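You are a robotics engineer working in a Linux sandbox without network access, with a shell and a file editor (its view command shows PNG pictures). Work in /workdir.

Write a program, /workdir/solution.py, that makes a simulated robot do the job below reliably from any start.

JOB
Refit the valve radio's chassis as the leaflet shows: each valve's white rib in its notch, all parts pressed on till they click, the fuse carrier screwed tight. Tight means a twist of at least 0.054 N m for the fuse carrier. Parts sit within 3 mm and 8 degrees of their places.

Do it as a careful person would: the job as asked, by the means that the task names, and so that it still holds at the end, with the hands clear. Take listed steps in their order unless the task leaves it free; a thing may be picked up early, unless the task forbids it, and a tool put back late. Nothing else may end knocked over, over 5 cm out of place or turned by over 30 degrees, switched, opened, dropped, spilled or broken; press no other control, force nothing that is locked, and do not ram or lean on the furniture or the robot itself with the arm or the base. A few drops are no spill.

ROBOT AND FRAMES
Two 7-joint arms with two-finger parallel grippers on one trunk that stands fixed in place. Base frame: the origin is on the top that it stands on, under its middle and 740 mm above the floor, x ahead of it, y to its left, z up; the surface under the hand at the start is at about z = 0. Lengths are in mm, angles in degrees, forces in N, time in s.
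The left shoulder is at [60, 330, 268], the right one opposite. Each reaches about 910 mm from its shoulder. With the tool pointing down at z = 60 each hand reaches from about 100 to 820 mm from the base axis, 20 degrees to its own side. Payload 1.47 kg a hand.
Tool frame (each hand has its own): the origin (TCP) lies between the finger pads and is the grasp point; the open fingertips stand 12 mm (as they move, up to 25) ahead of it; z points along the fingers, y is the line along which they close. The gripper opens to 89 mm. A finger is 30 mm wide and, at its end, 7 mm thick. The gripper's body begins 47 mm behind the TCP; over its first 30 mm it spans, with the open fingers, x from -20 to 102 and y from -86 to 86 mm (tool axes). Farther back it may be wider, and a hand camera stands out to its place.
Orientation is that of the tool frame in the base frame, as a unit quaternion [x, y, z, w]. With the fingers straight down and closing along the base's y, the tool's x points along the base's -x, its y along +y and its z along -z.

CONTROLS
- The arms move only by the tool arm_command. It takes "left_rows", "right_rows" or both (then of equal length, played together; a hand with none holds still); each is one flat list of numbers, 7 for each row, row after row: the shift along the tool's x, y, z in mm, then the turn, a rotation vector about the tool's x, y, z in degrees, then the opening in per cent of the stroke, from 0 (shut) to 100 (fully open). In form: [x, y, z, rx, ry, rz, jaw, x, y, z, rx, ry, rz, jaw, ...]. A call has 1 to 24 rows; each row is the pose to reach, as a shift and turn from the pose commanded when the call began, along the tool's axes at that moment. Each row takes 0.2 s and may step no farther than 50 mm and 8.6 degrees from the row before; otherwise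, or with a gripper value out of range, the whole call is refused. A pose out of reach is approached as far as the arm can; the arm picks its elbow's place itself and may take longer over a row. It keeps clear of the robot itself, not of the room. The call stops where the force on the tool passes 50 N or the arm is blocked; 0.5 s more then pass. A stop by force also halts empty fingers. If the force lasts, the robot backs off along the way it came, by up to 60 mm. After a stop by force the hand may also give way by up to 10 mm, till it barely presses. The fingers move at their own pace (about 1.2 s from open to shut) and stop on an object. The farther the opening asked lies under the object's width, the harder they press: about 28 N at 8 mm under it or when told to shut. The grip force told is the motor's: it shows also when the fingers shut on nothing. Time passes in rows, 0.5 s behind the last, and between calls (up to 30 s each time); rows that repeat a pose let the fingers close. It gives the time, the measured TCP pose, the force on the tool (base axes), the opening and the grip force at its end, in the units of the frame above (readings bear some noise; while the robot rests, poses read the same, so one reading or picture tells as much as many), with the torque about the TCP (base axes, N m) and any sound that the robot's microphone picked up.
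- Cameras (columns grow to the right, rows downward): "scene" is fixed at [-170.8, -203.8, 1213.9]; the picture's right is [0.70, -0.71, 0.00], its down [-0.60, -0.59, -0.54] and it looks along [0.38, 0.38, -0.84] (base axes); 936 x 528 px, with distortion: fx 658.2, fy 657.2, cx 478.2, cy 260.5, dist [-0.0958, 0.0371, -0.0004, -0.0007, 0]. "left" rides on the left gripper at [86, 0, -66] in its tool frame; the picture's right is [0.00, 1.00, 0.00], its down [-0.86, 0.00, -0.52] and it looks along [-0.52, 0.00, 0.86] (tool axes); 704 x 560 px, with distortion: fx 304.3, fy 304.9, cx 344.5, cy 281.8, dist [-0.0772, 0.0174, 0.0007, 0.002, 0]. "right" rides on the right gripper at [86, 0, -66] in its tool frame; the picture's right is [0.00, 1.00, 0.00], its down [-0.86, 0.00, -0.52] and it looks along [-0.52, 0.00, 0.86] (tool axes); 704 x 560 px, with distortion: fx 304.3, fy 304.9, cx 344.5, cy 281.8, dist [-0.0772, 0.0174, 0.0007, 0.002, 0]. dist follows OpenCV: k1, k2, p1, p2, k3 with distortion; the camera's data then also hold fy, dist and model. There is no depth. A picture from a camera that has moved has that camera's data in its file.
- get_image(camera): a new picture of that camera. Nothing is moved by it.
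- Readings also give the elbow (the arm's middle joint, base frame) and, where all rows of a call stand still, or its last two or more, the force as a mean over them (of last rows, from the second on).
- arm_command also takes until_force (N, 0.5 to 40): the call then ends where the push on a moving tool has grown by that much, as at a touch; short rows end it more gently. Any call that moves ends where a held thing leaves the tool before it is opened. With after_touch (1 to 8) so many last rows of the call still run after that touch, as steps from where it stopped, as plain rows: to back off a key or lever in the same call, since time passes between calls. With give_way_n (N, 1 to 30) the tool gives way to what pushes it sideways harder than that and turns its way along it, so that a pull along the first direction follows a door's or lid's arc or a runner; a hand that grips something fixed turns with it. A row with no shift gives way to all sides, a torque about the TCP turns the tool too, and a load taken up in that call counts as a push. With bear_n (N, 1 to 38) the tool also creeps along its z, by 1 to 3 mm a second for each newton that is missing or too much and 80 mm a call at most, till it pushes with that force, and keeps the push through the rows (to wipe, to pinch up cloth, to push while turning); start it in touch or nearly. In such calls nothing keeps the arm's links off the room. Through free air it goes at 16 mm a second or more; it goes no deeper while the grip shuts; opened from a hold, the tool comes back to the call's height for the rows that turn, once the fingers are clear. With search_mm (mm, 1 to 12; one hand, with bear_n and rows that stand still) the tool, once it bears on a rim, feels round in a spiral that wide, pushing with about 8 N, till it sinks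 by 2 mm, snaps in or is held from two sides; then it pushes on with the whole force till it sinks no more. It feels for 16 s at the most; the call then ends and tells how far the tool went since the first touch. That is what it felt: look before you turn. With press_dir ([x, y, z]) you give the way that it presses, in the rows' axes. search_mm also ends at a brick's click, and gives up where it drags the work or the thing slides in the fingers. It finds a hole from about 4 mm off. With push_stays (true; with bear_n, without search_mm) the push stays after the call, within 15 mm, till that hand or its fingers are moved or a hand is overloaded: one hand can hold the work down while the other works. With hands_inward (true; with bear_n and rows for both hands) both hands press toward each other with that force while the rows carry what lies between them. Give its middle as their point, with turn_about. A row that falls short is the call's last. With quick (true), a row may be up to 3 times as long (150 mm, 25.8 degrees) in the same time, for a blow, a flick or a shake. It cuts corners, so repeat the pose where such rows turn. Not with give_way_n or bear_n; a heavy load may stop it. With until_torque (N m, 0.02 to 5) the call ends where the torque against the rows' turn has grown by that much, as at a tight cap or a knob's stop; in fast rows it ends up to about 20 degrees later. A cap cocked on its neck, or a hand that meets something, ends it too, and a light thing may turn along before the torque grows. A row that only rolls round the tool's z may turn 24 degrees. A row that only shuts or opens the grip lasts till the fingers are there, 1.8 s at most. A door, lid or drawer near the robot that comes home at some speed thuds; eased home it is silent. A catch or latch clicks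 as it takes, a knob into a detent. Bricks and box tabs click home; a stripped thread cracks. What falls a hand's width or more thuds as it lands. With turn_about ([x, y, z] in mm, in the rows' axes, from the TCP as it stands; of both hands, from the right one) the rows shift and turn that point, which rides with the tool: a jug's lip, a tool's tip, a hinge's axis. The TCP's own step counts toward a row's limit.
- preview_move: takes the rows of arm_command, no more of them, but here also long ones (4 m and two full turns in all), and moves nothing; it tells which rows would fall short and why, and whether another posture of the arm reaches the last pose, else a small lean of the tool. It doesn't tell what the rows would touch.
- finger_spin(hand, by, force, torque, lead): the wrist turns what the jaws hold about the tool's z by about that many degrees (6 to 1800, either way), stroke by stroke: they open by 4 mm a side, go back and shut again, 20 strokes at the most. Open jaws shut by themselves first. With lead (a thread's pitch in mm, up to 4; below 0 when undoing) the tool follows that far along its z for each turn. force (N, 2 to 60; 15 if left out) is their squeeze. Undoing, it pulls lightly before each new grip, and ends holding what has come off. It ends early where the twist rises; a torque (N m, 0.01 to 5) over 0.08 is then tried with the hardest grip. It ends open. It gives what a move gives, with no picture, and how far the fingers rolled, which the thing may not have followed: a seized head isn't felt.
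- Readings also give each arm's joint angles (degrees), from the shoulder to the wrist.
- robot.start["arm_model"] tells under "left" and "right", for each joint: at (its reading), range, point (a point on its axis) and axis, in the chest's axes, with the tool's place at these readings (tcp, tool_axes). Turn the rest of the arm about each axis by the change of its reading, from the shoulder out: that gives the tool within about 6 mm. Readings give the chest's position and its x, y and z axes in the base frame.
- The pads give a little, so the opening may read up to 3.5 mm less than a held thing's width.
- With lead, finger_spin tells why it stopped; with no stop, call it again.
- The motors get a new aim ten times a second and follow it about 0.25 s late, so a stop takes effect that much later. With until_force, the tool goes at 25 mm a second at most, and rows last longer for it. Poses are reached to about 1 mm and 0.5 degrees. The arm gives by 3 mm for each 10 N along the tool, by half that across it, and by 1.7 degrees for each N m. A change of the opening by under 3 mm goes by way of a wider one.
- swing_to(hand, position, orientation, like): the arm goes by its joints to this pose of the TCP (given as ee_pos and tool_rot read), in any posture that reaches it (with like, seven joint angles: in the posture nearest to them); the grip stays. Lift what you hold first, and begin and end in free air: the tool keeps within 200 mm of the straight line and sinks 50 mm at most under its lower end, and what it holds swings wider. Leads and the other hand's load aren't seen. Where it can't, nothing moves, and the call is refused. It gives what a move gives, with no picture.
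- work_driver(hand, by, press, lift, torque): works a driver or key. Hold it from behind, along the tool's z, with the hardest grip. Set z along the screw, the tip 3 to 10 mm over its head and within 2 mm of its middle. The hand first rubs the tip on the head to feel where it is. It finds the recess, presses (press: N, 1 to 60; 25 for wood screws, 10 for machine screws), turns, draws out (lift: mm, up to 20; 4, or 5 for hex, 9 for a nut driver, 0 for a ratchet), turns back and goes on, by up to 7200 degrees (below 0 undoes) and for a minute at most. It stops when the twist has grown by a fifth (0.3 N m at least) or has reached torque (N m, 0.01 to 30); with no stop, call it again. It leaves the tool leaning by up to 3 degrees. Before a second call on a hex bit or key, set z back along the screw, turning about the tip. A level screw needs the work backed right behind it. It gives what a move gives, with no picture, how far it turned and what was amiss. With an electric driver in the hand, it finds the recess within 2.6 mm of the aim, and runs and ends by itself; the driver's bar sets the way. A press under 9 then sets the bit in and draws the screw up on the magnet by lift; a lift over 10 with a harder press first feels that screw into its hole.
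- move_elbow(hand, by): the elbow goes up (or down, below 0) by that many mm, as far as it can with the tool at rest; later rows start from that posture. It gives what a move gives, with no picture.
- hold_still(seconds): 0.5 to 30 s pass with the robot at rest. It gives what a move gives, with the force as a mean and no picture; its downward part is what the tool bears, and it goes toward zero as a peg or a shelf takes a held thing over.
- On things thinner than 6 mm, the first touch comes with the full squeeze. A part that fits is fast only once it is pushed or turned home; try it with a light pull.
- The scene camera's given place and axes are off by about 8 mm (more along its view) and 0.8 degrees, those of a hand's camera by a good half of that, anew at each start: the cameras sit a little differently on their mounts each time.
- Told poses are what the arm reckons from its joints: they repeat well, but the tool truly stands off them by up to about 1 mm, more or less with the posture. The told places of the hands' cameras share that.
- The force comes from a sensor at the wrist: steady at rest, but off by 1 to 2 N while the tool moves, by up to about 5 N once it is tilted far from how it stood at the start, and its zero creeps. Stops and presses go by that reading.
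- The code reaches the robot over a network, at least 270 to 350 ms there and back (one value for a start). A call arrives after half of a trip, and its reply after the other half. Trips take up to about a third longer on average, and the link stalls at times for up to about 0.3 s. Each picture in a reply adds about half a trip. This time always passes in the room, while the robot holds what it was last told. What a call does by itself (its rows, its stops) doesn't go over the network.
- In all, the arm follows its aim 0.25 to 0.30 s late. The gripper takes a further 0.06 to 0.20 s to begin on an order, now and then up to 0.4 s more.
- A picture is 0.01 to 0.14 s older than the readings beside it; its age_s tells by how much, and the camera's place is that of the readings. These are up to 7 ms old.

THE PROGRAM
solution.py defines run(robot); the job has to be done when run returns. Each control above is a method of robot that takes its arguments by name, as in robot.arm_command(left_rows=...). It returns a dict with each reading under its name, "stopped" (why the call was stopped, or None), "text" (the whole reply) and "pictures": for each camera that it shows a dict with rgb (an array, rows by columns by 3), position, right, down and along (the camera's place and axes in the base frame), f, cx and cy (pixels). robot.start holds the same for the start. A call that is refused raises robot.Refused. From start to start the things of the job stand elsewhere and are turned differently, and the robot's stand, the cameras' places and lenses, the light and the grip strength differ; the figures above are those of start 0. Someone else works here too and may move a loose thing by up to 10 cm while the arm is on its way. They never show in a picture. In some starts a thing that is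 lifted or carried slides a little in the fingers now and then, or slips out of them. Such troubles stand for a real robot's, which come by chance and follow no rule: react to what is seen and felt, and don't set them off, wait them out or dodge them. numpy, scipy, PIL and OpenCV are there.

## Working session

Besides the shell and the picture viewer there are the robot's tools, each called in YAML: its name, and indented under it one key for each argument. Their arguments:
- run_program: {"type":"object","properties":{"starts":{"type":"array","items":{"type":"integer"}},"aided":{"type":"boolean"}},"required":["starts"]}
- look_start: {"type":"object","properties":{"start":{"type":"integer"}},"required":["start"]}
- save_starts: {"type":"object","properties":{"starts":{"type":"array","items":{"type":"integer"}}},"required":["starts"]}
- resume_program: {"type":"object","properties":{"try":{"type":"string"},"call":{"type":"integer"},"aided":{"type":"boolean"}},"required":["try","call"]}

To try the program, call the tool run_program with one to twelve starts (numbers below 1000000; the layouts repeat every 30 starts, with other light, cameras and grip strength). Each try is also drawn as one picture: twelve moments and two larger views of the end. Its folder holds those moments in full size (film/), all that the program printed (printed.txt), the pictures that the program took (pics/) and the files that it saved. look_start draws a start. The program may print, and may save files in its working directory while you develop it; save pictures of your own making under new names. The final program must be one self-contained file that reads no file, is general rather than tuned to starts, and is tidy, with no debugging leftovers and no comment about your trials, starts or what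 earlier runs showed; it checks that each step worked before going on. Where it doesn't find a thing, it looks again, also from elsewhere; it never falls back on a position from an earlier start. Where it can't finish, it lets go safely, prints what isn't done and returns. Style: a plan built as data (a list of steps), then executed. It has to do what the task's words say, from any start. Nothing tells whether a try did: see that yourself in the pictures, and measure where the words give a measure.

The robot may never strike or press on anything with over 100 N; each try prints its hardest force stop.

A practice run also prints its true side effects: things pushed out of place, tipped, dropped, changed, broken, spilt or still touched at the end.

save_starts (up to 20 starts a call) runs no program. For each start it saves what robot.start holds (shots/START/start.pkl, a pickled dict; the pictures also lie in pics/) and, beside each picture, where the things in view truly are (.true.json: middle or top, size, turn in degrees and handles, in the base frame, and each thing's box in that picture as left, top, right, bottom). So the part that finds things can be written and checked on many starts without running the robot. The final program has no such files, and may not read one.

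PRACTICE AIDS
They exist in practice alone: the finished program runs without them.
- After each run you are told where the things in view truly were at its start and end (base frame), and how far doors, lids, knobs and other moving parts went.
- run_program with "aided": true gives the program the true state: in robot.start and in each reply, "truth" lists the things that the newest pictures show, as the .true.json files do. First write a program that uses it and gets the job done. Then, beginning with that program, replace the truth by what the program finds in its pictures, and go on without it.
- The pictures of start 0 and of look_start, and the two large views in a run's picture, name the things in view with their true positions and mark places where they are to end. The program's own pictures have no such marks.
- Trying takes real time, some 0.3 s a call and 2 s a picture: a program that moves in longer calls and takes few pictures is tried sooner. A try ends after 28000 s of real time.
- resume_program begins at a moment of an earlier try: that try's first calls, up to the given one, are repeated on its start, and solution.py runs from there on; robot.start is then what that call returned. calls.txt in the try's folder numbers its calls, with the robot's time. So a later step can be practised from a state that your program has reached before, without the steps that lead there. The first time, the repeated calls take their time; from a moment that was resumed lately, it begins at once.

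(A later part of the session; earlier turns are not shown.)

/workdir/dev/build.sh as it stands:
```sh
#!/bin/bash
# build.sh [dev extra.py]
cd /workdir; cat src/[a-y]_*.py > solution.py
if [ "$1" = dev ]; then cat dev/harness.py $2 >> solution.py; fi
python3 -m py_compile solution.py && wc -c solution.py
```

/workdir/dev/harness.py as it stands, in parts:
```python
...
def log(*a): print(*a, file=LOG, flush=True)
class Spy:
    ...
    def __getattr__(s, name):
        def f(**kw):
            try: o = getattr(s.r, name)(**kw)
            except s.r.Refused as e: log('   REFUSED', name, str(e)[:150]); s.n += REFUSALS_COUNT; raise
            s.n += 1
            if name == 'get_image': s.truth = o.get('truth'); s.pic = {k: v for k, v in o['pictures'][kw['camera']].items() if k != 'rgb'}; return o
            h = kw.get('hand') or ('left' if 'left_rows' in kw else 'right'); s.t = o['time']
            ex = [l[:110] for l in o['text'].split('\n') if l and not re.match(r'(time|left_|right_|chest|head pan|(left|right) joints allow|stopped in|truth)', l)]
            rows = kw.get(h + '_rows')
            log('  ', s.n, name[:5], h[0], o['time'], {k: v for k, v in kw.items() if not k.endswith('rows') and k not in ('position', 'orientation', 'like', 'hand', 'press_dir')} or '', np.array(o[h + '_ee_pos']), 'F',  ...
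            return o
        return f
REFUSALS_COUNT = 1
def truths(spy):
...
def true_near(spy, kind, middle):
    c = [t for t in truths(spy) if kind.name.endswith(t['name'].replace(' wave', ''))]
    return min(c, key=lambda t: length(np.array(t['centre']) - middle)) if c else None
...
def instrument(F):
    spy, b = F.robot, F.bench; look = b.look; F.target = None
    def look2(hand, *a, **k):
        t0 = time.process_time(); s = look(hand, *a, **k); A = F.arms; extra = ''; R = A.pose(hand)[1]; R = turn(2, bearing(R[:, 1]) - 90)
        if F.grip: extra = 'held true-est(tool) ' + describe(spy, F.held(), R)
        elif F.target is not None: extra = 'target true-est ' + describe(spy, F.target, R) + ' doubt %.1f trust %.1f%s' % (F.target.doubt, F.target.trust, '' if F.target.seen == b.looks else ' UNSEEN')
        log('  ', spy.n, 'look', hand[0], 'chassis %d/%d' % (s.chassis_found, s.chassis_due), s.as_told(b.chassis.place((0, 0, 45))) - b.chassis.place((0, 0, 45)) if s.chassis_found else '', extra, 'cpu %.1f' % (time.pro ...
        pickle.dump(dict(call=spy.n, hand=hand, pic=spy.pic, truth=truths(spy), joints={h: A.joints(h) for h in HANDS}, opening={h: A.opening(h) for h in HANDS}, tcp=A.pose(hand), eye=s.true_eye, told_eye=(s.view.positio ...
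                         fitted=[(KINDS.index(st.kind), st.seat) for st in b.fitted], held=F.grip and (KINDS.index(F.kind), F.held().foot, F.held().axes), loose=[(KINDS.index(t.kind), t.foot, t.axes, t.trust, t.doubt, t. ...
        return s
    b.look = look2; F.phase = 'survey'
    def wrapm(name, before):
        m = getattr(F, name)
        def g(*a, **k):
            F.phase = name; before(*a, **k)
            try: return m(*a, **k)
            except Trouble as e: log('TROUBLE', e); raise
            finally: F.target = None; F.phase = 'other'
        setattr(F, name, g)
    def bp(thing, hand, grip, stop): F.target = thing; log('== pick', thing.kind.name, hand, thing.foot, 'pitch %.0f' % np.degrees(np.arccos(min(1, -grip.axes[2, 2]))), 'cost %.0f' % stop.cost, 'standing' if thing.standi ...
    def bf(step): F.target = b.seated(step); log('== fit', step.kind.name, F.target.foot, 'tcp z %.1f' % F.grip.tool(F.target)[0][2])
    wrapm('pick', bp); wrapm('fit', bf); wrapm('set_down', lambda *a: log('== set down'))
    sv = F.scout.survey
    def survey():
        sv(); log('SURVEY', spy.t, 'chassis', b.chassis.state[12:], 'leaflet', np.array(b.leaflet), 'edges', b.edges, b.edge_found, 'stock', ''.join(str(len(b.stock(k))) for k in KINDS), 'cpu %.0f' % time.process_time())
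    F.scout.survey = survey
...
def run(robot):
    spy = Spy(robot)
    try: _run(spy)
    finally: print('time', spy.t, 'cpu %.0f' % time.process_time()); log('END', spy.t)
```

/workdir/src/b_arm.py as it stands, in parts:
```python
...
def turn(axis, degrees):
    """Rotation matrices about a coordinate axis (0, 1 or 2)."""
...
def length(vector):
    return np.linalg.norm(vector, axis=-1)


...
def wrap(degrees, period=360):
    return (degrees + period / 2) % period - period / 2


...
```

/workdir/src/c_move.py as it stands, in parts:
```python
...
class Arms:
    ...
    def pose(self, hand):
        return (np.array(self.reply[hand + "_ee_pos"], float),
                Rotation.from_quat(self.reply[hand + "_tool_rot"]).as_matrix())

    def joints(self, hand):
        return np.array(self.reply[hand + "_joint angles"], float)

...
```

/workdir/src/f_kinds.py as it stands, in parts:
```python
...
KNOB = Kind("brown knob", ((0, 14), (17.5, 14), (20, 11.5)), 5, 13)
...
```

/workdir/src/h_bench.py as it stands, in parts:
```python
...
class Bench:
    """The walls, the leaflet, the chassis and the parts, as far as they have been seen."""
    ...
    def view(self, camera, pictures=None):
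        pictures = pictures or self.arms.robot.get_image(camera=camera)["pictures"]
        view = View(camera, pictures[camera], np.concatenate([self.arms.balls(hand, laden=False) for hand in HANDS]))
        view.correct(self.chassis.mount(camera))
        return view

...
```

```bash
cd /workdir; awk '/== fit (blue|gold|red|silver|black|scre|orange|square|white)/{p=1} /== (pick|set)/{p=0} p' runs/011_start25/log.txt | grep -v swing | sed -e 's/the force on the tool changed by as much as was as/TOUCH/; s/true-est(tool)//; s/arm_c//' | cut -c1-190 | grep -vE "UNSEEN" | head -150
```

```text
== fit white voltage link [416.1 141.9  82.0] tcp z 117.4
   264 look l chassis 163/216 [0.3 0.2 0.1] held  [-0.9  0.4 -0.2] yaw 0.2 tilt 0 cpu 0.5
   265  l 501.5  [415.6 141.6 130.9] F [0.0 0.0 0.3] Mz -0.01 o 13.9 23.6 
   266 look l chassis 144/187 [0.2 0.2 0.1] held  [-1.2 -0.3  0.5] yaw -0.1 tilt 0 cpu 0.6
   267  l 503.9  [417.0 142.4 132.2] F [-0.2  0.3  0.1] Mz -0.01 o 13.9 23.9 
   268  l 505.4 {'until_force': 4} [416.0 141.5 125.2] F [-0.5  0.1  1.1] Mz -0.01 o 13.9 23.6 TOUCH
   269  l 512.0 {'bear_n': 8, 'search_mm': 3} [414.8 140.9 118.2] F [0.0 0.2 0.6] Mz -0.02 o 13.9 23.5 it sank and bears again, or is held from two sides the left tool went since the first t
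   270  l 513.4  [414.8 140.8 118.1] F [0.0 0.0 0.2] Mz -0.01 o 24.1 0.1 
   271  l 514.9  [414.6 140.5 165.1] F [-0.2 -0.1 -0.3] Mz -0.01 o 24.1 0.1 
== fit orange capacitor [415.3 262.9  45.0] tcp z 93.0
   284 look l chassis 179/225 [-0.1  0.4  0.2] held  [1.4 0.5 0.2]  tilt 0 cpu 0.2
   285  l 538.1  [415.0 262.1 110.4] F [ 0.0  0.2 -0.4] Mz -0.01 o 24.8 23.8 
   286 look l chassis 132/168 [-0.3  0.4  0.1] held  [1.8 0.2 0.6]  tilt 1 cpu 0.4
   287  l 540.1  [415.2 262.5 111.6] F [ 0.1  0.2 -0.4] Mz -0.02 o 24.8 23.9 
   288  l 541.8 {'until_force': 4} [415.0 262.4 102.5] F [ 0.4 -0.1 -0.6] Mz -0.01 o 24.8 23.6 TOUCH
   289  l 553.0 {'bear_n': 8, 'search_mm': 3} [413.4 262.8  92.5] F [0.2 0.1 0.6] Mz -0.05 o 24.8 23.9 it sank and bears again, or is held from two sides the left tool went since the first t
   290  l 554.5  [413.3 262.8  92.4] F [0.1 0.2 0.0] Mz -0.01 o 34.7 0.0 
   291  l 556.3  [412.8 263.2 177.4] F [ 0.0  0.3 -0.2] Mz -0.02 o 34.3 0.1 
== fit orange capacitor [415.2 206.0  45.0] tcp z 93.1
   303 look l chassis 153/177 [-0.2  0.3 -0.0] held  [ 2.6  0.1 -0.6]  tilt 0 cpu 0.4
   304  l 579.5  [414.9 206.2 111.7] F [ 0.1  0.2 -0.4] Mz -0.02 o 24.8 23.6 
   305 look l chassis 119/141 [-0.2  0.1  0.3] held  [ 2.2  0.4 -0.6]  tilt 0 cpu 0.4
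   306  l 581.6  [414.9 206.1 111.7] F [ 0.1  0.2 -0.4] Mz -0.01 o 24.8 23.8 
   307  l 583.2 {'until_force': 4} [415.3 205.3 103.9] F [-0.6  0.4  0.1] Mz -0.01 o 24.8 23.9 TOUCH
   308  l 586.2 {'bear_n': 8, 'search_mm': 3} [414.5 206.1  98.8] F [ 0.5 -0.1  0.8] Mz 0.02 o 24.8 23.5 it sank and bears again, or is held from two sides the left tool went since the first
   309  l 587.9 {'bear_n': 8} [414.6 206.1  98.5] F [-3.2  1.3  7.8] Mz -0.02 o 24.8 24.1 
   310  l 589.5 {'bear_n': 12} [414.6 206.0  97.6] F [-5.0  1.8 11.7] Mz -0.02 o 24.8 23.6 
TROUBLE the orange capacitor does not click home
   311  l 591.2  [414.5 206.1 173.2] F [0.2 0.0 0.2] Mz -0.01 o 24.8 23.8 
== fit orange capacitor [415.2 206.0  45.0] tcp z 93.4
   329 look l chassis 156/180 [-0.0  0.4 -0.0] held  [ 0.8 -0.2 -0.1]  tilt 0 cpu 0.4
   330  l 623.4  [414.9 207.8 111.2] F [-0.2  0.1 -0.6] Mz -0.01 o 24.8 24.1 
   331 look l chassis 123/144 [-0.1  0.1  0.0] held  [ 0.6 -0.1  0.2]  tilt 0 cpu 0.4
   332  l 625.4  [414.7 206.2 112.0] F [ 0.0  0.0 -0.7] Mz -0.01 o 24.8 23.9 
   333  l 627.2 {'until_force': 4} [414.5 206.1 100.5] F [ 1.6 -0.2 -4.0] Mz 0.0 o 24.8 23.9 TOUCH
   334  l 636.1 {'bear_n': 8, 'search_mm': 3} [414.4 206.8  94.1] F [-0.3 -1.4 -1.0] Mz -0.01 o 24.8 23.8 it sank and bears again, or is held from two sides the left tool went since the firs
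   335  l 637.4  [414.5 206.8  94.1] F [ 0.0 -0.1 -0.2] Mz -0.01 o 34.7 0.0 
   336  l 639.3  [414.2 207.0 177.7] F [-0.3 -0.1 -0.3] Mz -0.01 o 34.7 0.0 
== fit square filter can [352.4 326.1  45.0] tcp z 87.6
   348 look l chassis 143/201 [ 0.1  0.2 -0.6] held  [ 1.5  0.1 -0.2] yaw 0.0 tilt 0 cpu 0.2
   349  l 659.5  [353.0 326.3 133.0] F [-0.2  0.2 -0.2] Mz -0.01 o 31.3 24.1 
   350 look l chassis 122/189 [0.0 0.2 0.1] held  [ 1.3 -0.0 -0.4] yaw -0.0 tilt 0 cpu 0.3
   351  l 661.5  [352.4 325.5 134.4] F [ 0.3 -0.1 -0.3] Mz -0.01 o 31.3 24.0 
   352  l 665.1 {'until_force': 4} [351.9 326.3  88.3] F [ 1.2 -0.4 -2.6] Mz -0.01 o 30.9 23.9 TOUCH heard: snap
   353  l 666.5  [352.4 326.4  88.6] F [ 0.0 -0.2 -0.3] Mz -0.01 o 40.8 0.1 
   354  l 668.4  [352.3 326.3 184.3] F [ 0.2  0.0 -0.2] Mz -0.01 o 40.8 0.1 
== fit square filter can [352.2 206.1  45.0] tcp z 87.3
   366 look l chassis 105/140 [-0.0  0.2 -0.0] held  [ 2.3  0.2 -0.7] yaw 0.2 tilt 1 cpu 0.2
   367  l 689.4  [352.6 205.8 133.2] F [0.1 0.4 0.1] Mz -0.01 o 31.3 24.2 
   368 look l chassis 83/116 [0.0 0.3 0.3] held  [1.3 0.5 0.1] yaw 0.1 tilt 1 cpu 0.2
   369  l 691.4  [352.5 205.7 133.4] F [ 0.0  0.1 -0.1] Mz -0.01 o 31.3 24.0 
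   370  l 694.8 {'until_force': 4} [351.9 205.5  93.0] F [-0.6 -0.3  0.9] Mz 0.0 o 30.9 23.7 TOUCH
   371  l 699.1 {'bear_n': 8, 'search_mm': 3} [351.4 206.4  87.8] F [ 0.2 -0.3  0.5] Mz 0.0 o 30.9 23.9 it sank and bears again, or is held from two sides the left tool went since the first 
   372  l 700.5  [351.3 206.4  87.8] F [-0.1  0.2  0.0] Mz -0.01 o 40.8 0.0 
   373  l 702.4  [351.3 206.2 184.4] F [ 0.1 -0.3 -0.2] Mz -0.02 o 40.8 0.1 
== fit blue valve [352.1 146.1  45.0] tcp z 97.5
   385 look l chassis 185/252 [-0.3  0.5  0.1] held  [-0.4 -0.0  0.1] yaw 5.3 tilt 1 cpu 0.2
   386  l 726.8  [353.0 146.8 113.8] F [ 0.0 -0.1 -0.3] Mz -0.01 o 28.6 23.6 
   387 look l chassis 126/170 [-0.4  0.4  0.2] held  [-0.6  0.4 -0.3] yaw 5.2 tilt 0 cpu 0.4
   388  l 729.0  [351.7 146.8 114.1] F [ 0.1 -0.1 -0.4] Mz -0.02 o 28.6 23.4 
   389  l 731.0 {'until_force': 4} [352.0 145.4  97.8] F [ 1.1 -2.6 -0.9] Mz -0.02 o 28.6 24.0 TOUCH heard: snap
   390  l 732.5  [351.5 146.2  99.0] F [ 0.2 -0.1  0.0] Mz -0.01 o 38.4 0.0 
   391  l 734.3  [351.5 145.9 182.5] F [ 0.3 -0.3 -0.3] Mz -0.01 o 38.4 0.0 
   394 look l chassis 0/31   cpu 0.6
== fit gold valve [352.3 266.1  45.0] tcp z 96.8
   415 look l chassis 166/215 [-0.4  0.3  0.1] held  [-2.4  0.1 -0.1] yaw -5.8 tilt 0 cpu 0.4
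   416  l 781.9  [351.5 266.5 112.9] F [ 0.1 -0.1 -0.4] Mz -0.01 o 28.9 23.7 
   417 look l chassis 118/156 [-0.3  0.6 -0.0] held  [-2.4  0.3 -0.1] yaw -5.9 tilt 0 cpu 0.4
   418  l 783.9  [351.6 266.4 113.1] F [ 0.4 -0.1 -0.2] Mz -0.01 o 28.9 23.9 
   419  l 785.9 {'until_force': 4} [352.5 265.8  97.3] F [ 5.8 -0.5 -3.7] Mz 0.02 o 28.9 23.7 TOUCH heard: snap
   420  l 787.8  [352.5 265.8  97.2] F [ 0.3  0.2 -0.2] Mz -0.01 o 38.8 0.1 
   421  l 789.6  [351.2 265.8 181.8] F [ 0.0  0.3 -0.2] Mz -0.01 o 38.8 0.0 
   424 look l chassis 0/0   cpu 0.3
== fit red valve [352.4 386.1  45.0] tcp z 97.5
   435 look l chassis 147/195 [-0.3  0.6 -0.1] held  [-1.6  0.3 -0.2] yaw 2.1 tilt 1 cpu 0.3
   436  l 813.9  [352.4 387.2 113.2] F [ 0.0 -0.1 -0.3] Mz -0.01 o 28.9 23.6 
   437 look l chassis 96/135 [-0.3  0.5 -0.0] held  [-1.9 -0.3  0.3] yaw 2.0 tilt 1 cpu 0.4
   438  l 816.1  [351.8 386.7 113.1] F [ 0.3  0.0 -0.3] Mz -0.01 o 28.9 24.1 
   439  l 818.2 {'until_force': 4} [352.7 386.3  97.7] F [ 2.9 -0.4 -2.7] Mz 0.0 o 28.9 24.5 TOUCH heard: snap
   440  l 819.6  [351.8 386.9  98.8] F [ 0.2 -0.2 -0.2] Mz -0.01 o 38.4 0.0 
   441  l 821.5  [352.0 385.9 182.2] F [-0.1 -0.1 -0.2] Mz -0.01 o 38.4 0.1 
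   444 look l chassis 0/0   cpu 0.3
   446 look l chassis 0/0   cpu 0.3
   449 look l chassis 60/62 [-0.4 -0.3 -0.1]  cpu 0.4
   451 look l chassis 0/32   cpu 0.3
   453 look l chassis 56/57 [-0.0 -0.0 -0.3]  cpu 0.4
== fit silver valve [415.3 323.0  45.0] tcp z 104.9
   524 look l chassis 187/221 [-0.8  0.3 -0.2] held  [-1.6  0.3 -0.3] yaw -71.7 tilt 0 cpu 0.3
   525  l 973.2  [414.6 323.2 119.8] F [-0.2 -0.1 -0.6] Mz -0.01 o 32.6 24.5 
   526 look l chassis 109/135 [-0.5  0.3  0.1] held  [-1.3  0.4  0.1] yaw -72.2 tilt 1 cpu 0.5
   527  l 975.4  [414.3 323.6 122.0] F [ 0.0  0.0 -0.4] Mz -0.01 o 32.6 23.7 
   528  l 977.1 {'until_force': 4} [414.9 323.4 114.1] F [ 0.3 -1.1  0.4] Mz -0.02 o 32.6 24.3 TOUCH
   529  l 994.6 {'bear_n': 8, 'search_mm': 3} [416.5 319.6 112.0] F [ 5.3 -1.4  7.5] Mz -0.01 o 32.6 24.2  the left tool went since the first touch: [0.8, -3.7, -2.1]
   530  l 996.2 {'bear_n': 8} [416.6 319.6 112.0] F [ 5.8 -1.1  7.1] Mz -0.04 o 32.6 23.6 
   531  l 997.9 {'bear_n': 12} [416.8 319.5 111.9] F [ 4.1 -1.3 11.4] Mz -0.02 o 32.6 23.8 
TROUBLE the silver valve does not click home
   532  l 999.6  [411.5 320.5 181.2] F [ 0.3  0.1 -0.8] Mz -0.02 o 32.6 24.4 
== fit silver valve [415.3 323.1  44.9] tcp z 105.3
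   554 look l chassis 186/220 [-0.7  0.5 -0.2] held  [-0.1  0.1 -0.3] yaw -5.1 tilt 1 cpu 0.3
   555  l 1040.6  [413.6 322.9 120.1] F [ 0.5 -0.2 -0.5] Mz -0.01 o 32.3 23.9 
   556 look l chassis 117/137 [-0.4  0.2  0.0] held  [-0.1  0.3  0.3] yaw -4.6 tilt 1 cpu 0.3
   557  l 1042.5  [414.5 323.8 120.9] F [ 0.1 -0.1 -0.3] Mz -0.01 o 32.3 24.3 
   558  l 1044.2 {'until_force': 4} [414.6 323.5 114.3] F [-0.6 -1.0  0.5] Mz -0.02 o 32.3 23.9 TOUCH
   559  l 1046.7 {'bear_n': 8, 'search_mm': 3} [413.4 322.6 105.7] F [ 0.4  0.0 -0.1] Mz -0.02 o 32.3 23.3 it sank and bears again, or is held from two sides the left tool went since the fir
   560  l 1048.2  [413.4 322.6 105.6] F [ 0.4  0.2 -0.2] Mz -0.01 o 43.5 0.0 
   561  l 1050.0  [413.1 322.9 189.7] F [ 0.4  0.2 -0.4] Mz 0.0 o 43.5 0.1 
== fit black valve [415.3 386.1  44.9] tcp z 115.7
   573 look l chassis 171/220 [-0.3  0.4 -0.3] held  [-0.7  0.0 -0.2] yaw -96.9 tilt 1 cpu 0.3
   574  l 1071.6  [415.2 386.8 131.2] F [ 0.5  0.2 -0.5] Mz -0.02 o 40.5 22.8 
   575 look l chassis 107/123 [-0.6  0.4 -0.0] held  [0.1 0.1 0.6] yaw -96.7 tilt 1 cpu 0.5
   576  l 1073.9  [414.6 386.0 132.3] F [ 0.1  0.1 -0.7] Mz -0.01 o 40.5 22.8 
   577  l 1075.5 {'until_force': 4} [414.9 386.4 125.0] F [0.4 0.2 0.2] Mz -0.02 o 40.5 23.0 TOUCH
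   578  l 1092.9 {'bear_n': 8, 'search_mm': 3} [414.4 392.2 120.1] F [-2.9 -1.5  9.2] Mz -0.04 o 40.5 22.2  the left tool went since the first touch: [-1.7, 5.5, -4.6]
   579  l 1094.5 {'bear_n': 8} [414.5 392.2 120.0] F [-2.2 -0.8  7.3] Mz -0.04 o 40.5 22.2 
   580  l 1096.2 {'bear_n': 12} [416.1 393.7 118.5] F [-0.4  1.5 10.0] Mz -0.03 o 40.1 21.9 
TROUBLE the black valve does not click home
   581  l 1098.0  [414.6 392.2 205.9] F [ 0.2  0.3 -0.6] Mz -0.02 o 40.1 21.8 
== fit black valve [415.3 386.1  44.9] tcp z 115.4
   601 look l chassis 171/221 [-0.5  0.3 -0.4] held  [-0.9  0.3  0.0] yaw -1.0 tilt 1 cpu 0.5
   602  l 1134.3  [414.6 387.3 131.5] F [ 0.4 -0.1 -1.2] Mz -0.01 o 40.5 23.4 
   603 look l chassis 105/122 [-0.4  0.4  0.1] held  [-0.5 -0.6  0.0] yaw -1.0 tilt 1 cpu 0.5
   604  l 1136.4  [415.0 386.4 131.0] F [ 0.1  0.2 -0.4] Mz -0.01 o 40.5 22.7 
   605  l 1138.5 {'until_force': 4} [414.1 385.8 115.8] F [-0.7 -2.2 -0.9] Mz 0.04 o 40.5 23.1 TOUCH heard: snap
   606  l 1139.8  [414.3 387.1 116.6] F [ 0.1  0.2 -0.4] Mz -0.02 o 51.3 0.0 
   607  l 1141.6  [414.6 387.4 212.6] F [ 0.6  0.5 -0.2] Mz -0.02 o 51.3 0.0 
== fit screening can [352.3 386.2  44.9] tcp z 104.6
   620 look l chassis 174/210 [-0.3 -0.1 -0.5] held  [ 2.3  0.1 -0.1]  tilt 0 cpu 0.4
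   621  l 1163.6  [352.1 385.9 186.1] F [ 0.1  0.3 -0.5] Mz -0.01 o 39.1 23.9 
   622 look l chassis 164/201 [-0.5 -0.0 -0.6] held  [ 1.7  0.7 -0.4]  tilt 0 cpu 0.3
   623  l 1165.6  [351.9 386.9 186.1] F [ 0.4  0.4 -0.3] Mz -0.02 o 39.1 23.8 
   624  l 1171.0 {'until_force': 4} [350.3 386.5 104.7] F [-1.9  1.6 -1.2] Mz 0.0 o 39.1 24.0 TOUCH heard: snap
   625  l 1172.5  [350.9 385.9 105.7] F [ 0.2  0.4 -0.3] Mz -0.02 o 49.3 0.0 
   626  l 1174.6  [351.3 385.7 225.9] F [ 0.2  0.2 -0.9] Mz -0.02 o 49.3 0.1 
== fit screening can [352.1 266.2  44.9] tcp z 105.3
   638 look l chassis 164/219 [-0.6  0.5 -0.0] held  [ 1.4 -0.4 -0.3]  tilt 0 cpu 0.3
   639  l 1195.5  [350.8 266.4 187.4] F [ 0.3  0.3 -0.5] Mz -0.02 o 38.8 23.8 
   640 look l chassis 139/200 [-0.3  0.3  0.0] held  [ 0.4 -0.5  0.0]  tilt 0 cpu 0.5
   641  l 1197.7  [350.6 266.5 187.2] F [ 0.2  0.2 -0.6] Mz -0.02 o 38.8 23.6 
   642  l 1203.1 {'until_force': 4} [351.5 265.5 106.2] F [ 0.1 -2.3 -1.6] Mz -0.03 o 38.8 23.7 TOUCH heard: snap
   643  l 1204.5  [351.7 266.7 107.2] F [ 0.1  0.2 -0.4] Mz -0.02 o 49.0 0.0 
   644  l 1206.6  [351.1 266.9 226.6] F [ 0.4  0.0 -0.5] Mz -0.01 o 49.0 0.1 
== fit screening can [351.9 146.2  44.9] tcp z 104.5
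   656 look l chassis 153/184 [-0.9  0.8 -0.3] held  [ 0.3  0.5 -0.8]  tilt 1 cpu 0.2
   657  l 1226.4  [351.2 147.0 186.2] F [ 0.2  0.3 -0.8] Mz -0.02 o 38.1 23.7 
   658 look l chassis 115/143 [-0.7  0.6 -0.3] held  [ 0.5 -0.1 -0.6]  tilt 1 cpu 0.3
   659  l 1228.3  [350.7 146.2 186.7] F [ 0.2  0.5 -0.5] Mz -0.01 o 38.1 24.3 
   660  l 1233.7 {'until_force': 4} [351.0 145.5 105.4] F [ 1.1 -2.0 -1.1] Mz -0.04 o 38.1 23.6 TOUCH heard: snap
   661  l 1235.1  [351.2 147.0 106.3] F [ 0.2  0.2 -0.2] Mz -0.02 o 49.3 0.1 
   662  l 1237.3  [351.4 147.1 225.9] F [ 0.0  0.4 -0.8] Mz -0.01 o 49.3 0.0 
END 1242.5
```

```bash
cd /workdir; python3 - <<'E'
import re
s=open('dev/harness.py').read()
s=s.replace("""'Mz', o[h + '_moment'][2], 'o', o[h + '_opening'], o[h + '_finger_force'], re.sub(r'.*hand\\): ', '', o['stopped'] or '')[:50], *ex)""",
"""'M', *o[h + '_moment'], 'o', o[h + '_opening'], o[h + '_finger_force'], re.sub(r'.*hand\\): ', '', o['stopped'] or '').replace('the force on the tool changed by as much as was asked', 'TOUCH')[:150 if name == 'finger_spin' else 40], *ex)""")
s=s.replace("ex = [l[:110] for","ex = [l[:400 if name == 'finger_spin' else 110].replace('tool went since the first touch', 'went') for")
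s=s.replace("    b.look = look2; F.phase = 'survey'","""    b.look = look2; F.phase = 'survey'; mv = F.arms.move
    def move(hand, position=None, axes=None, **k):
        r = mv(hand, position, axes, **k)
        if position is not None and not r: MOVES.append((spy.n, hand, F.phase, F.arms.aim[hand], F.arms.pose(hand), F.arms.joints(hand), k))
        return r
    F.arms.move = move""")
s=s.replace("REFUSALS_COUNT = 1","REFUSALS_COUNT = 1; MOVES = []")
s=s.replace("log('END', spy.t)","log('END', spy.t); pickle.dump(MOVES, open('moves.pkl', 'wb'))")
open('dev/harness.py','w').write(s)
E
cat > dev/x_data.py <<'E'

# ---- data gathering: the close looks do not change the stock; ribs and places from the truth
_absorb = Bench.absorb
def absorb(self, sighting):
    spy = self.arms.robot
    if sighting.view.position[2] > 185: _absorb(self, sighting)
    for thing in self.loose:
        t = true_near(spy, thing.kind, thing.middle); near = t is not None and length(np.array(t['centre']) - thing.middle) < 8
        if sighting.view.position[2] <= 185 and (near or thing.kind is KNOB): thing.seen = self.looks
        if near and thing.standing and t['tilt'] < 5:
            thing.seen = self.looks; thing.trust = max(thing.trust, 2)
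            if thing.kind.symmetry == 1:
                thing.stripes = np.array([np.exp(-(wrap(np.arange(0, 360, 2) - t['yaw'] + 90) / 6) ** 2), np.ones(180)]); thing.axes = turn(2, t['yaw'] - 90)
Bench.absorb = absorb
E
dev/build.sh dev dev/x_data.py
```

```text
146070 solution.py
```

run_program:
  starts: [90,91,92,93,94,95,96,97,99,100,101,102]
  aided: true

```text
start 90: the program ran to its end; ended at 1795 s after 821 calls; force stops 0; side effects: none; picture: runs/012_start90/film.png
truly, at the start (base frame, mm): radio chassis middle [332.0, 370.0, 48.0], turned -90.0 degrees; red valve middle [134.0, 658.0, 38.0], turned 126.0 degrees; screening can middle [585.0, 51.0, 32.0], turned -170.0 degrees; gold valve middle [237.0, 633.0, 38.0], turned 68.0 degrees; screening can middle [343.0, 63.0, 32.0], turned 115.0 degrees; blue valve middle [65.0, 724.0, 38.0], turned 176.0 degrees; screening can middle [209.0, -1.0, 32.0], turned -3.0 degrees; square filter can middle [484.0, 89.0, 26.0], turned 36.0 degrees; square filter can middle [196.0, 108.0, 26.0], turned 114.0 degrees; black valve middle [503.0, 616.0, 48.0], turned -62.0 degrees; silver valve middle [472.0, 854.0, 46.0], turned 46.0 degrees; orange capacitor middle [462.0, 30.0, 29.0], turned -27.0 degrees; orange capacitor middle [278.0, 106.0, 29.0], turned 20.0 degrees; fuse carrier middle [63.0, 556.0, 14.0], turned 177.0 degrees; white voltage link middle [482.0, 186.0, 12.0], turned -59.0 degrees; green wave coil middle [290.0, 627.0, 18.0], turned -11.0 degrees
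truly, at the end (base frame, mm): radio chassis middle [332.0, 370.0, 48.0], turned -90.0 degrees; red valve middle [342.0, 505.0, 83.0], turned -90.0 degrees; screening can middle [343.0, 385.0, 77.0], turned 175.0 degrees; gold valve middle [343.0, 385.0, 83.0], turned -90.0 degrees; screening can middle [342.0, 505.0, 78.0], turned -116.0 degrees; blue valve middle [344.0, 265.0, 83.0], turned -90.0 degrees; screening can middle [344.0, 265.0, 77.0], turned -4.0 degrees; square filter can middle [344.0, 325.0, 71.0], turned -2.0 degrees; square filter can middle [343.0, 445.0, 71.0], turned 178.0 degrees; black valve middle [405.0, 505.0, 93.0], turned -90.0 degrees; silver valve middle [406.0, 442.0, 91.0], turned -90.0 degrees; orange capacitor middle [407.0, 326.0, 75.0], turned 3.0 degrees; orange capacitor middle [407.0, 384.0, 75.0], turned 50.0 degrees; fuse carrier middle [408.0, 221.0, 104.0], turned -11.0 degrees; white voltage link middle [408.0, 262.0, 95.0], turned -89.0 degrees; green wave coil middle [268.0, 517.0, 63.0], turned -26.0 degrees
purple coil: the purple coil is not seen where it was
fuse carrier: the fuse carrier is not seen where it was
fuse carrier: the fuse carrier is not seen where it was
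fuse carrier: the fuse carrier is not seen where it was
fuse carrier: the fuse carrier does not get tight
fuse carrier: the fuse carrier has slipped out of the fingers
fuse carrier: no fuse carrier is to be seen
fuse carrier: no fuse carrier is to be seen
fuse carrier: no fuse carrier is to be seen
not done: fuse carrier
time 1794.4 cpu 147

start 91: the program ran to its end; ended at 1043 s after 496 calls; force stops 0; side effects: none; picture: runs/012_start91/film.png
truly, at the start (base frame, mm): radio chassis middle [340.0, 100.0, 48.0], turned -90.0 degrees; red valve middle [170.0, 408.0, 14.0], turned 129.0 degrees; screening can middle [513.0, -166.0, 32.0], turned -6.0 degrees; gold valve middle [280.0, 411.0, 38.0], turned 11.0 degrees; screening can middle [109.0, -210.0, 32.0], turned 75.0 degrees; screening can middle [215.0, -183.0, 32.0], turned 54.0 degrees; square filter can middle [192.0, 118.0, 26.0], turned 143.0 degrees; square filter can middle [315.0, -257.0, 26.0], turned -102.0 degrees; black valve middle [503.0, 350.0, 48.0], turned -85.0 degrees; silver valve middle [243.0, 311.0, 46.0], turned 94.0 degrees; orange capacitor middle [100.0, -9.0, 29.0], turned 77.0 degrees; orange capacitor middle [305.0, -173.0, 29.0], turned -139.0 degrees; fuse carrier middle [481.0, 153.0, 14.0], turned -62.0 degrees; white voltage link middle [380.0, -303.0, 12.0], turned 8.0 degrees; green wave coil middle [328.0, 412.0, 18.0], turned -178.0 degrees; yellow wave coil middle [174.0, 235.0, 18.0], turned -139.0 degrees
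truly, at the end (base frame, mm): radio chassis middle [339.0, 100.0, 48.0], turned -90.0 degrees; red valve middle [170.0, 408.0, 14.0], turned 129.0 degrees; screening can middle [351.0, 235.0, 77.0], turned 24.0 degrees; gold valve middle [351.0, 115.0, 83.0], turned -89.0 degrees; screening can middle [350.0, -4.0, 77.0], turned 44.0 degrees; blue valve middle [351.0, -5.0, 83.0], turned -89.0 degrees; screening can middle [351.0, 115.0, 77.0], turned 24.0 degrees; square filter can middle [351.0, 55.0, 71.0], turned 180.0 degrees; square filter can middle [351.0, 175.0, 71.0], turned -90.0 degrees; black valve middle [414.0, 235.0, 93.0], turned -90.0 degrees; silver valve middle [414.0, 172.0, 91.0], turned -90.0 degrees; orange capacitor middle [414.0, 55.0, 75.0], turned 47.0 degrees; orange capacitor middle [414.0, 113.0, 75.0], turned -109.0 degrees; fuse carrier middle [415.0, -46.0, 97.0], turned -101.0 degrees; white voltage link middle [415.0, -9.0, 95.0], turned -90.0 degrees; green wave coil middle [277.0, 248.0, 63.0], turned 108.0 degrees
purple coil: the purple coil is not seen where it was
purple coil: the purple coil is not seen where it was
purple coil: the purple coil is not seen where it was
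purple coil: the purple coil is not seen where it was
purple coil: the purple coil is not seen where it was
purple coil: the purple coil is not seen where it was
purple coil: the purple coil is not seen where it was
purple coil: the purple coil is not seen where it was
not done: purple coil
yellow coil: the yellow coil is not seen where it was
square filter can: the square filter can does not click home
red valve: no hand can get at the red valve
red valve: no hand can get at the red valve
red valve: no hand can get at the red valve
red valve: no hand can get at the red valve
red valve: no hand can get at the red valve
red valve: no hand can get at the red valve
red valve: no hand can get at the red valve
red valve: no hand can get at the red valve
not done: red valve
time 1042.5 cpu 170

start 92: the program ran to its end; ended at 1542 s after 743 calls; force stops 0; side effects: none; picture: runs/012_start92/film.png
truly, at the start (base frame, mm): radio chassis middle [340.0, 150.0, 48.0], turned -90.0 degrees; red valve middle [454.0, 438.0, 38.0], turned 111.0 degrees; screening can middle [421.0, -182.0, 32.0], turned 22.0 degrees; gold valve middle [475.0, 173.0, 38.0], turned 91.0 degrees; screening can middle [136.0, -137.0, 32.0], turned 38.0 degrees; blue valve middle [331.0, 457.0, 38.0], turned 81.0 degrees; screening can middle [410.0, -72.0, 32.0], turned -6.0 degrees; square filter can middle [354.0, -208.0, 26.0], turned -51.0 degrees; square filter can middle [255.0, -71.0, 26.0], turned -136.0 degrees; black valve middle [237.0, 650.0, 48.0], turned 169.0 degrees; silver valve middle [554.0, 577.0, 46.0], turned 36.0 degrees; orange capacitor middle [426.0, -270.0, 29.0], turned -7.0 degrees; orange capacitor middle [358.0, -143.0, 29.0],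 turned 175.0 degrees; fuse carrier middle [178.0, 345.0, 14.0], turned 76.0 degrees; white voltage link middle [578.0, -14.0, 12.0], turned -165.0 degrees; green wave coil middle [225.0, 365.0, 18.0], turned 51.0 degrees
truly, at the end (base frame, mm): radio chassis middle [339.0, 150.0, 48.0], turned -90.0 degrees; red valve middle [351.0, 285.0, 83.0], turned -89.0 degrees; screening can middle [351.0, 45.0, 77.0], turned -11.0 degrees; gold valve middle [351.0, 165.0, 83.0], turned -90.0 degrees; screening can middle [351.0, 165.0, 77.0], turned -144.0 degrees; blue valve middle [351.0, 45.0, 83.0], turned -90.0 degrees; screening can middle [351.0, 286.0, 77.0], turned 13.0 degrees; square filter can middle [351.0, 105.0, 71.0], turned 0.0 degrees; square filter can middle [351.0, 225.0, 71.0], turned -90.0 degrees; black valve middle [414.0, 286.0, 93.0], turned -90.0 degrees; silver valve middle [414.0, 223.0, 91.0], turned -90.0 degrees; orange capacitor middle [414.0, 163.0, 74.0], turned 52.0 degrees; orange capacitor middle [414.0, 106.0, 74.0], turned 41.0 degrees; fuse carrier middle [415.0, 5.0, 97.0], turned -53.0 degrees; white voltage link middle [415.0, 42.0, 95.0], turned -90.0 degrees; purple wave coil middle [166.0, 479.0, 18.0], turned -33.0 degrees
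purple coil: the purple coil is not seen where it was
purple coil: the purple coil is not seen where it was
purple coil: the purple coil is not seen where it was
purple coil: the purple coil is not seen where it was
purple coil: the purple coil is not seen where it was
purple coil: the purple coil is not seen where it was
purple coil: the purple coil is not seen where it was
purple coil: the purple coil is not seen where it was
not done: purple coil
yellow coil: the yellow coil is not seen where it was
yellow coil: the yellow coil is not seen where it was
yellow coil: the yellow coil is not seen where it was
white voltage link: the white voltage link does not click home
orange capacitor: the orange capacitor does not click home
orange capacitor: the orange capacitor does not click home
orange capacitor: the orange capacitor does not click home
orange capacitor: the orange capacitor does not click home
gold valve: the gold valve does not click home
black valve: the black valve does not click home
black valve: the black valve is not seen where it was
black valve: the black valve does not click home
time 1541.3 cpu 91

start 93: the program ran to its end; ended at 1092 s after 547 calls; force stops 0; side effects: none; picture: runs/012_start93/film.png
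truly, at the start (base frame, mm): radio chassis middle [209.0, 23.0, 48.0], turned -89.0 degrees; red valve middle [442.0, 110.0, 38.0], turned -70.0 degrees; screening can middle [382.0, 16.0, 32.0], turned 89.0 degrees; screening can middle [515.0, -232.0, 32.0], turned 35.0 degrees; blue valve middle [250.0, 368.0, 38.0], turned -23.0 degrees; screening can middle [253.0, -214.0, 32.0], turned -76.0 degrees; square filter can middle [325.0, -208.0, 26.0], turned -123.0 degrees; square filter can middle [407.0, -176.0, 26.0], turned 147.0 degrees; black valve middle [364.0, 249.0, 48.0], turned -89.0 degrees; silver valve middle [389.0, 172.0, 46.0], turned -134.0 degrees; orange capacitor middle [458.0, -45.0, 29.0], turned -177.0 degrees; orange capacitor middle [346.0, -275.0, 29.0], turned -86.0 degrees; fuse carrier middle [175.0, 285.0, 14.0], turned -65.0 degrees; white voltage link middle [364.0, -41.0, 12.0], turned 137.0 degrees; green wave coil middle [264.0, 257.0, 18.0], turned 159.0 degrees; yellow wave coil middle [323.0, 317.0, 18.0], turned 9.0 degrees
truly, at the end (base frame, mm): radio chassis middle [209.0, 23.0, 48.0], turned -88.0 degrees; red valve middle [217.0, 159.0, 83.0], turned -89.0 degrees; screening can middle [220.0, 38.0, 77.0], turned 150.0 degrees; gold valve middle [220.0, 39.0, 83.0], turned -89.0 degrees; screening can middle [224.0, -81.0, 77.0], turned 50.0 degrees; blue valve middle [223.0, -81.0, 83.0], turned -88.0 degrees; screening can middle [217.0, 159.0, 77.0], turned 105.0 degrees; square filter can middle [219.0, 99.0, 71.0], turned -88.0 degrees; square filter can middle [222.0, -21.0, 71.0], turned -178.0 degrees; black valve middle [280.0, 160.0, 93.0], turned -88.0 degrees; silver valve middle [282.0, 97.0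, 91.0], turned -89.0 degrees; orange capacitor middle [286.0, -18.0, 75.0], turned 77.0 degrees; orange capacitor middle [283.0, 37.0, 75.0], turned -143.0 degrees; fuse carrier middle [289.0, -121.0, 97.0], turned 105.0 degrees; white voltage link middle [288.0, -84.0, 95.0], turned 91.0 degrees; green wave coil middle [143.0, 170.0, 63.0], turned 101.0 degrees
purple coil: the purple coil is not seen where it was
purple coil: the purple coil is not seen where it was
purple coil: the purple coil is not seen where it was
purple coil: the purple coil is not seen where it was
purple coil: the purple coil is not seen where it was
purple coil: the purple coil is not seen where it was
purple coil: the purple coil is not seen where it was
purple coil: the purple coil is not seen where it was
not done: purple coil
white voltage link: things round the white voltage link are not as they were
white voltage link: the white voltage link cannot be brought there in this grip
orange capacitor: the orange capacitor does not click home
time 1091.3 cpu 84

start 94: the program ran to its end; ended at 540 s after 266 calls; force stops 0; side effects: none; picture: runs/012_start94/film.png
truly, at the start (base frame, mm): radio chassis middle [305.0, 175.0, 48.0], turned -88.0 degrees; red valve middle [409.0, 410.0, 38.0], turned -59.0 degrees; screening can middle [435.0, -90.0, 32.0], turned -171.0 degrees; gold valve middle [63.0, 197.0, 38.0], turned -61.0 degrees; screening can middle [206.0, -55.0, 32.0], turned -51.0 degrees; screening can middle [99.0, 44.0, 32.0], turned 122.0 degrees; square filter can middle [130.0, 125.0, 26.0], turned -23.0 degrees; square filter can middle [49.0, -181.0, 26.0], turned 55.0 degrees; black valve middle [326.0, 458.0, 48.0], turned 179.0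 degrees; orange capacitor middle [544.0, -123.0, 29.0], turned -60.0 degrees; orange capacitor middle [267.0, -90.0, 29.0], turned 118.0 degrees; fuse carrier middle [212.0, 512.0, 14.0], turned -95.0 degrees; white voltage link middle [348.0, -113.0, 12.0], turned 34.0 degrees; green wave coil middle [163.0, 486.0, 18.0], turned 174.0 degrees; yellow wave coil middle [272.0, 487.0, 18.0], turned 51.0 degrees; purple wave coil middle [433.0, 475.0, 18.0], turned -179.0 degrees
truly, at the end (base frame, mm): radio chassis middle [304.0, 176.0, 48.0], turned -88.0 degrees; red valve middle [311.0, 311.0, 83.0], turned -88.0 degrees; screening can middle [321.0, 71.0, 77.0], turned 168.0 degrees; gold valve middle [315.0, 191.0, 83.0], turned -87.0 degrees; screening can middle [311.0, 311.0, 77.0], turned 42.0 degrees; blue valve middle [320.0, 71.0, 83.0], turned -87.0 degrees; screening can middle [316.0, 191.0, 77.0], turned 170.0 degrees; square filter can middle [313.0, 251.0, 71.0], turned 2.0 degrees; square filter can middle [318.0, 131.0, 71.0], turned 2.0 degrees; black valve middle [374.0, 313.0, 93.0], turned -88.0 degrees; silver valve middle [376.0, 250.0, 91.0], turned -88.0 degrees; orange capacitor middle [544.0, -123.0, 29.0], turned -60.0 degrees; orange capacitor middle [267.0, -90.0, 29.0], turned 118.0 degrees; fuse carrier middle [212.0, 512.0, 14.0], turned -95.0 degrees; white voltage link middle [348.0, -113.0, 12.0], turned 34.0 degrees; green wave coil middle [163.0, 486.0, 18.0], turned 174.0 degrees
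ow coil: the left arm finds no clear way
yellow coil: the left arm finds no clear way
yellow coil: the left arm finds no clear way
yellow coil: the left arm finds no clear way
yellow coil: the left arm finds no clear way
yellow coil: the left arm finds no clear way
not done: yellow coil
green coil: the left arm finds no clear way
green coil: the left arm finds no clear way
green coil: the left arm finds no clear way
green coil: the left arm finds no clear way
green coil: the left arm finds no clear way
green coil: the left arm finds no clear way
green coil: the left arm finds no clear way
green coil: the left arm finds no clear way
not done: green coil
fuse carrier: the left arm finds no clear way
fuse carrier: the left arm finds no clear way
fuse carrier: the left arm finds no clear way
fuse carrier: the left arm finds no clear way
fuse carrier: the left arm finds no clear way
fuse carrier: the left arm finds no clear way
fuse carrier: the left arm finds no clear way
fuse carrier: the left arm finds no clear way
not done: fuse carrier
white voltage link: the left arm finds no clear way
white voltage link: the left arm finds no clear way
white voltage link: the left arm finds no clear way
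white voltage link: the left arm cannot get out of the way
white voltage link: the left arm finds no clear way
white voltage link: the left arm finds no clear way
white voltage link: the left arm finds no clear way
white voltage link: the left arm cannot get out of the way
not done: white voltage link
orange capacitor: the left arm finds no clear way
orange capacitor: the left arm finds no clear way
orange capacitor: the left arm finds no clear way
orange capacitor: the left arm finds no clear way
orange capacitor: the left arm finds no clear way
orange capacitor: the left arm finds no clear way
orange capacitor: the left arm finds no clear way
orange capacitor: the left arm finds no clear way
not done: orange capacitor
orange capacitor: the left arm finds no clear way
orange capacitor: the left arm finds no clear way
orange capacitor: the left arm finds no clear way
orange capacitor: the left arm finds no clear way
orange capacitor: the left arm finds no clear way
orange capacitor: the left arm finds no clear way
orange capacitor: the left arm finds no clear way
orange capacitor: the left arm finds no clear way
not done: orange capacitor
screening can: the screening can is not seen where it was
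screening can: the screening can is not seen where it was
time 540.0 cpu 272

start 95: the program ran to its end; ended at 1635 s after 829 calls; force stops 0; side effects: none; picture: runs/012_start95/film.png
truly, at the start (base frame, mm): radio chassis middle [264.0, 145.0, 48.0], turned -91.0 degrees; red valve middle [96.0, 238.0, 38.0], turned 134.0 degrees; screening can middle [72.0, 173.0, 32.0], turned 80.0 degrees; gold valve middle [233.0, 533.0, 38.0], turned -64.0 degrees; screening can middle [403.0, -79.0, 32.0], turned -111.0 degrees; blue valve middle [478.0, 415.0, 38.0], turned -149.0 degrees; screening can middle [416.0, -257.0, 32.0], turned 173.0 degrees; square filter can middle [370.0, -164.0, 26.0], turned -87.0 degrees; square filter can middle [240.0, -189.0, 26.0], turned 95.0 degrees; black valve middle [309.0, 422.0, 48.0], turned -78.0 degrees; silver valve middle [490.0, 487.0, 46.0], turned 97.0 degrees; orange capacitor middle [347.0, -93.0, 29.0], turned 79.0 degrees; orange capacitor middle [299.0, -256.0, 29.0], turned 10.0 degrees; fuse carrier middle [214.0, 459.0, 14.0], turned 8.0 degrees; white voltage link middle [322.0, -205.0, 12.0], turned 138.0 degrees; green wave coil middle [422.0, 184.0, 18.0], turned -179.0 degrees
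truly, at the end (base frame, mm): radio chassis middle [264.0, 145.0, 48.0], turned -91.0 degrees; red valve middle [278.0, 280.0, 83.0], turned -91.0 degrees; screening can middle [278.0, 280.0, 77.0], turned 170.0 degrees; gold valve middle [276.0, 160.0, 83.0], turned -91.0 degrees; screening can middle [276.0, 160.0, 77.0], turned -139.0 degrees; blue valve middle [274.0, 40.0, 83.0], turned -90.0 degrees; screening can middle [274.0, 40.0, 77.0], turned -174.0 degrees; square filter can middle [277.0, 220.0, 71.0], turned -91.0 degrees; square filter can middle [275.0, 100.0, 71.0], turned 89.0 degrees; black valve middle [341.0, 279.0, 93.0], turned -91.0 degrees; silver valve middle [340.0, 216.0, 91.0], turned -91.0 degrees; orange capacitor middle [340.0, 157.0, 75.0], turned 68.0 degrees; orange capacitor middle [507.0, 601.0, 29.0], turned -117.0 degrees; fuse carrier middle [338.0, -2.0, 97.0], turned -46.0 degrees; white voltage link middle [338.0, 35.0, 95.0], turned 89.0 degrees; green wave coil middle [204.0, 294.0, 63.0], turned -45.0 degrees
purple coil: the purple coil is not seen where it was
purple coil: the purple coil is not seen where it was
purple coil: the purple coil is not seen where it was
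purple coil: the purple coil is not seen where it was
purple coil: the purple coil is not seen where it was
purple coil: the purple coil is not seen where it was
purple coil: the purple coil is not seen where it was
purple coil: the purple coil is not seen where it was
not done: purple coil
yellow coil: the yellow coil is not seen where it was
yellow coil: the yellow coil is not seen where it was
yellow coil: the yellow coil is not seen where it was
yellow coil: the yellow coil is not seen where it was
yellow coil: the yellow coil is not seen where it was
yellow coil: the yellow coil is not seen where it was
yellow coil: the yellow coil is not seen where it was
yellow coil: the yellow coil is not seen where it was
not done: yellow coil
orange capacitor: the orange capacitor does not click home
orange capacitor: the orange capacitor does not click home
orange capacitor: the orange capacitor does not click home
orange capacitor: the orange capacitor does not click home
orange capacitor: the orange capacitor does not click home
orange capacitor: the orange capacitor met something above its place
orange capacitor: the orange capacitor does not click home
orange capacitor: the orange capacitor does not click home
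orange capacitor: the orange capacitor does not click home
orange capacitor: the orange capacitor does not click home
orange capacitor: the orange capacitor does not click home
orange capacitor: the orange capacitor does not click home
not done: orange capacitor
time 1634.3 cpu 108

start 96: the program ran to its end; ended at 988 s after 496 calls; force stops 0; side effects: none; picture: runs/012_start96/film.png
truly, at the start (base frame, mm): radio chassis middle [340.0, 50.0, 48.0], turned -90.0 degrees; red valve middle [118.0, 104.0, 38.0], turned 102.0 degrees; screening can middle [457.0, -234.0, 32.0], turned -100.0 degrees; gold valve middle [312.0, 296.0, 38.0], turned 141.0 degrees; screening can middle [306.0, -319.0, 32.0], turned -96.0 degrees; blue valve middle [373.0, 298.0, 38.0], turned 56.0 degrees; screening can middle [344.0, -185.0, 32.0], turned -105.0 degrees; square filter can middle [158.0, -227.0, 26.0], turned 171.0 degrees; square filter can middle [105.0, -125.0, 26.0], turned -2.0 degrees; black valve middle [105.0, 214.0, 48.0], turned -179.0 degrees; silver valve middle [289.0, 483.0, 46.0], turned 82.0 degrees; orange capacitor middle [190.0, -3.0, 29.0], turned 157.0 degrees; orange capacitor middle [135.0, -41.0, 29.0], turned -80.0 degrees; fuse carrier middle [266.0, 534.0, 14.0], turned 91.0 degrees; white voltage link middle [503.0, -301.0, 12.0], turned -142.0 degrees; green wave coil middle [520.0, 407.0, 18.0], turned -93.0 degrees
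truly, at the end (base frame, mm): radio chassis middle [340.0, 50.0, 48.0], turned -90.0 degrees; red valve middle [352.0, 185.0, 83.0], turned -90.0 degrees; screening can middle [352.0, -55.0, 77.0], turned -164.0 degrees; gold valve middle [352.0, 65.0, 83.0], turned -89.0 degrees; screening can middle [352.0, 65.0, 77.0], turned 12.0 degrees; blue valve middle [352.0, -55.0, 83.0], turned -90.0 degrees; screening can middle [352.0, 185.0, 77.0], turned -76.0 degrees; square filter can middle [352.0, 125.0, 71.0], turned 180.0 degrees; square filter can middle [352.0, 5.0, 71.0], turned 0.0 degrees; black valve middle [415.0, 185.0, 93.0], turned -90.0 degrees; silver valve middle [415.0, 122.0, 91.0], turned -91.0 degrees; orange capacitor middle [415.0, 5.0, 75.0], turned 111.0 degrees; orange capacitor middle [415.0, 63.0, 75.0], turned -65.0 degrees; fuse carrier middle [416.0, -96.0, 97.0], turned 21.0 degrees; white voltage link middle [416.0, -59.0, 95.0], turned -89.0 degrees; green wave coil middle [278.0, 198.0, 63.0], turned -122.0 degrees
purple coil: the purple coil is not seen where it was
purple coil: the purple coil is not seen where it was
purple coil: the purple coil is not seen where it was
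purple coil: the purple coil is not seen where it was
purple coil: the purple coil is not seen where it was
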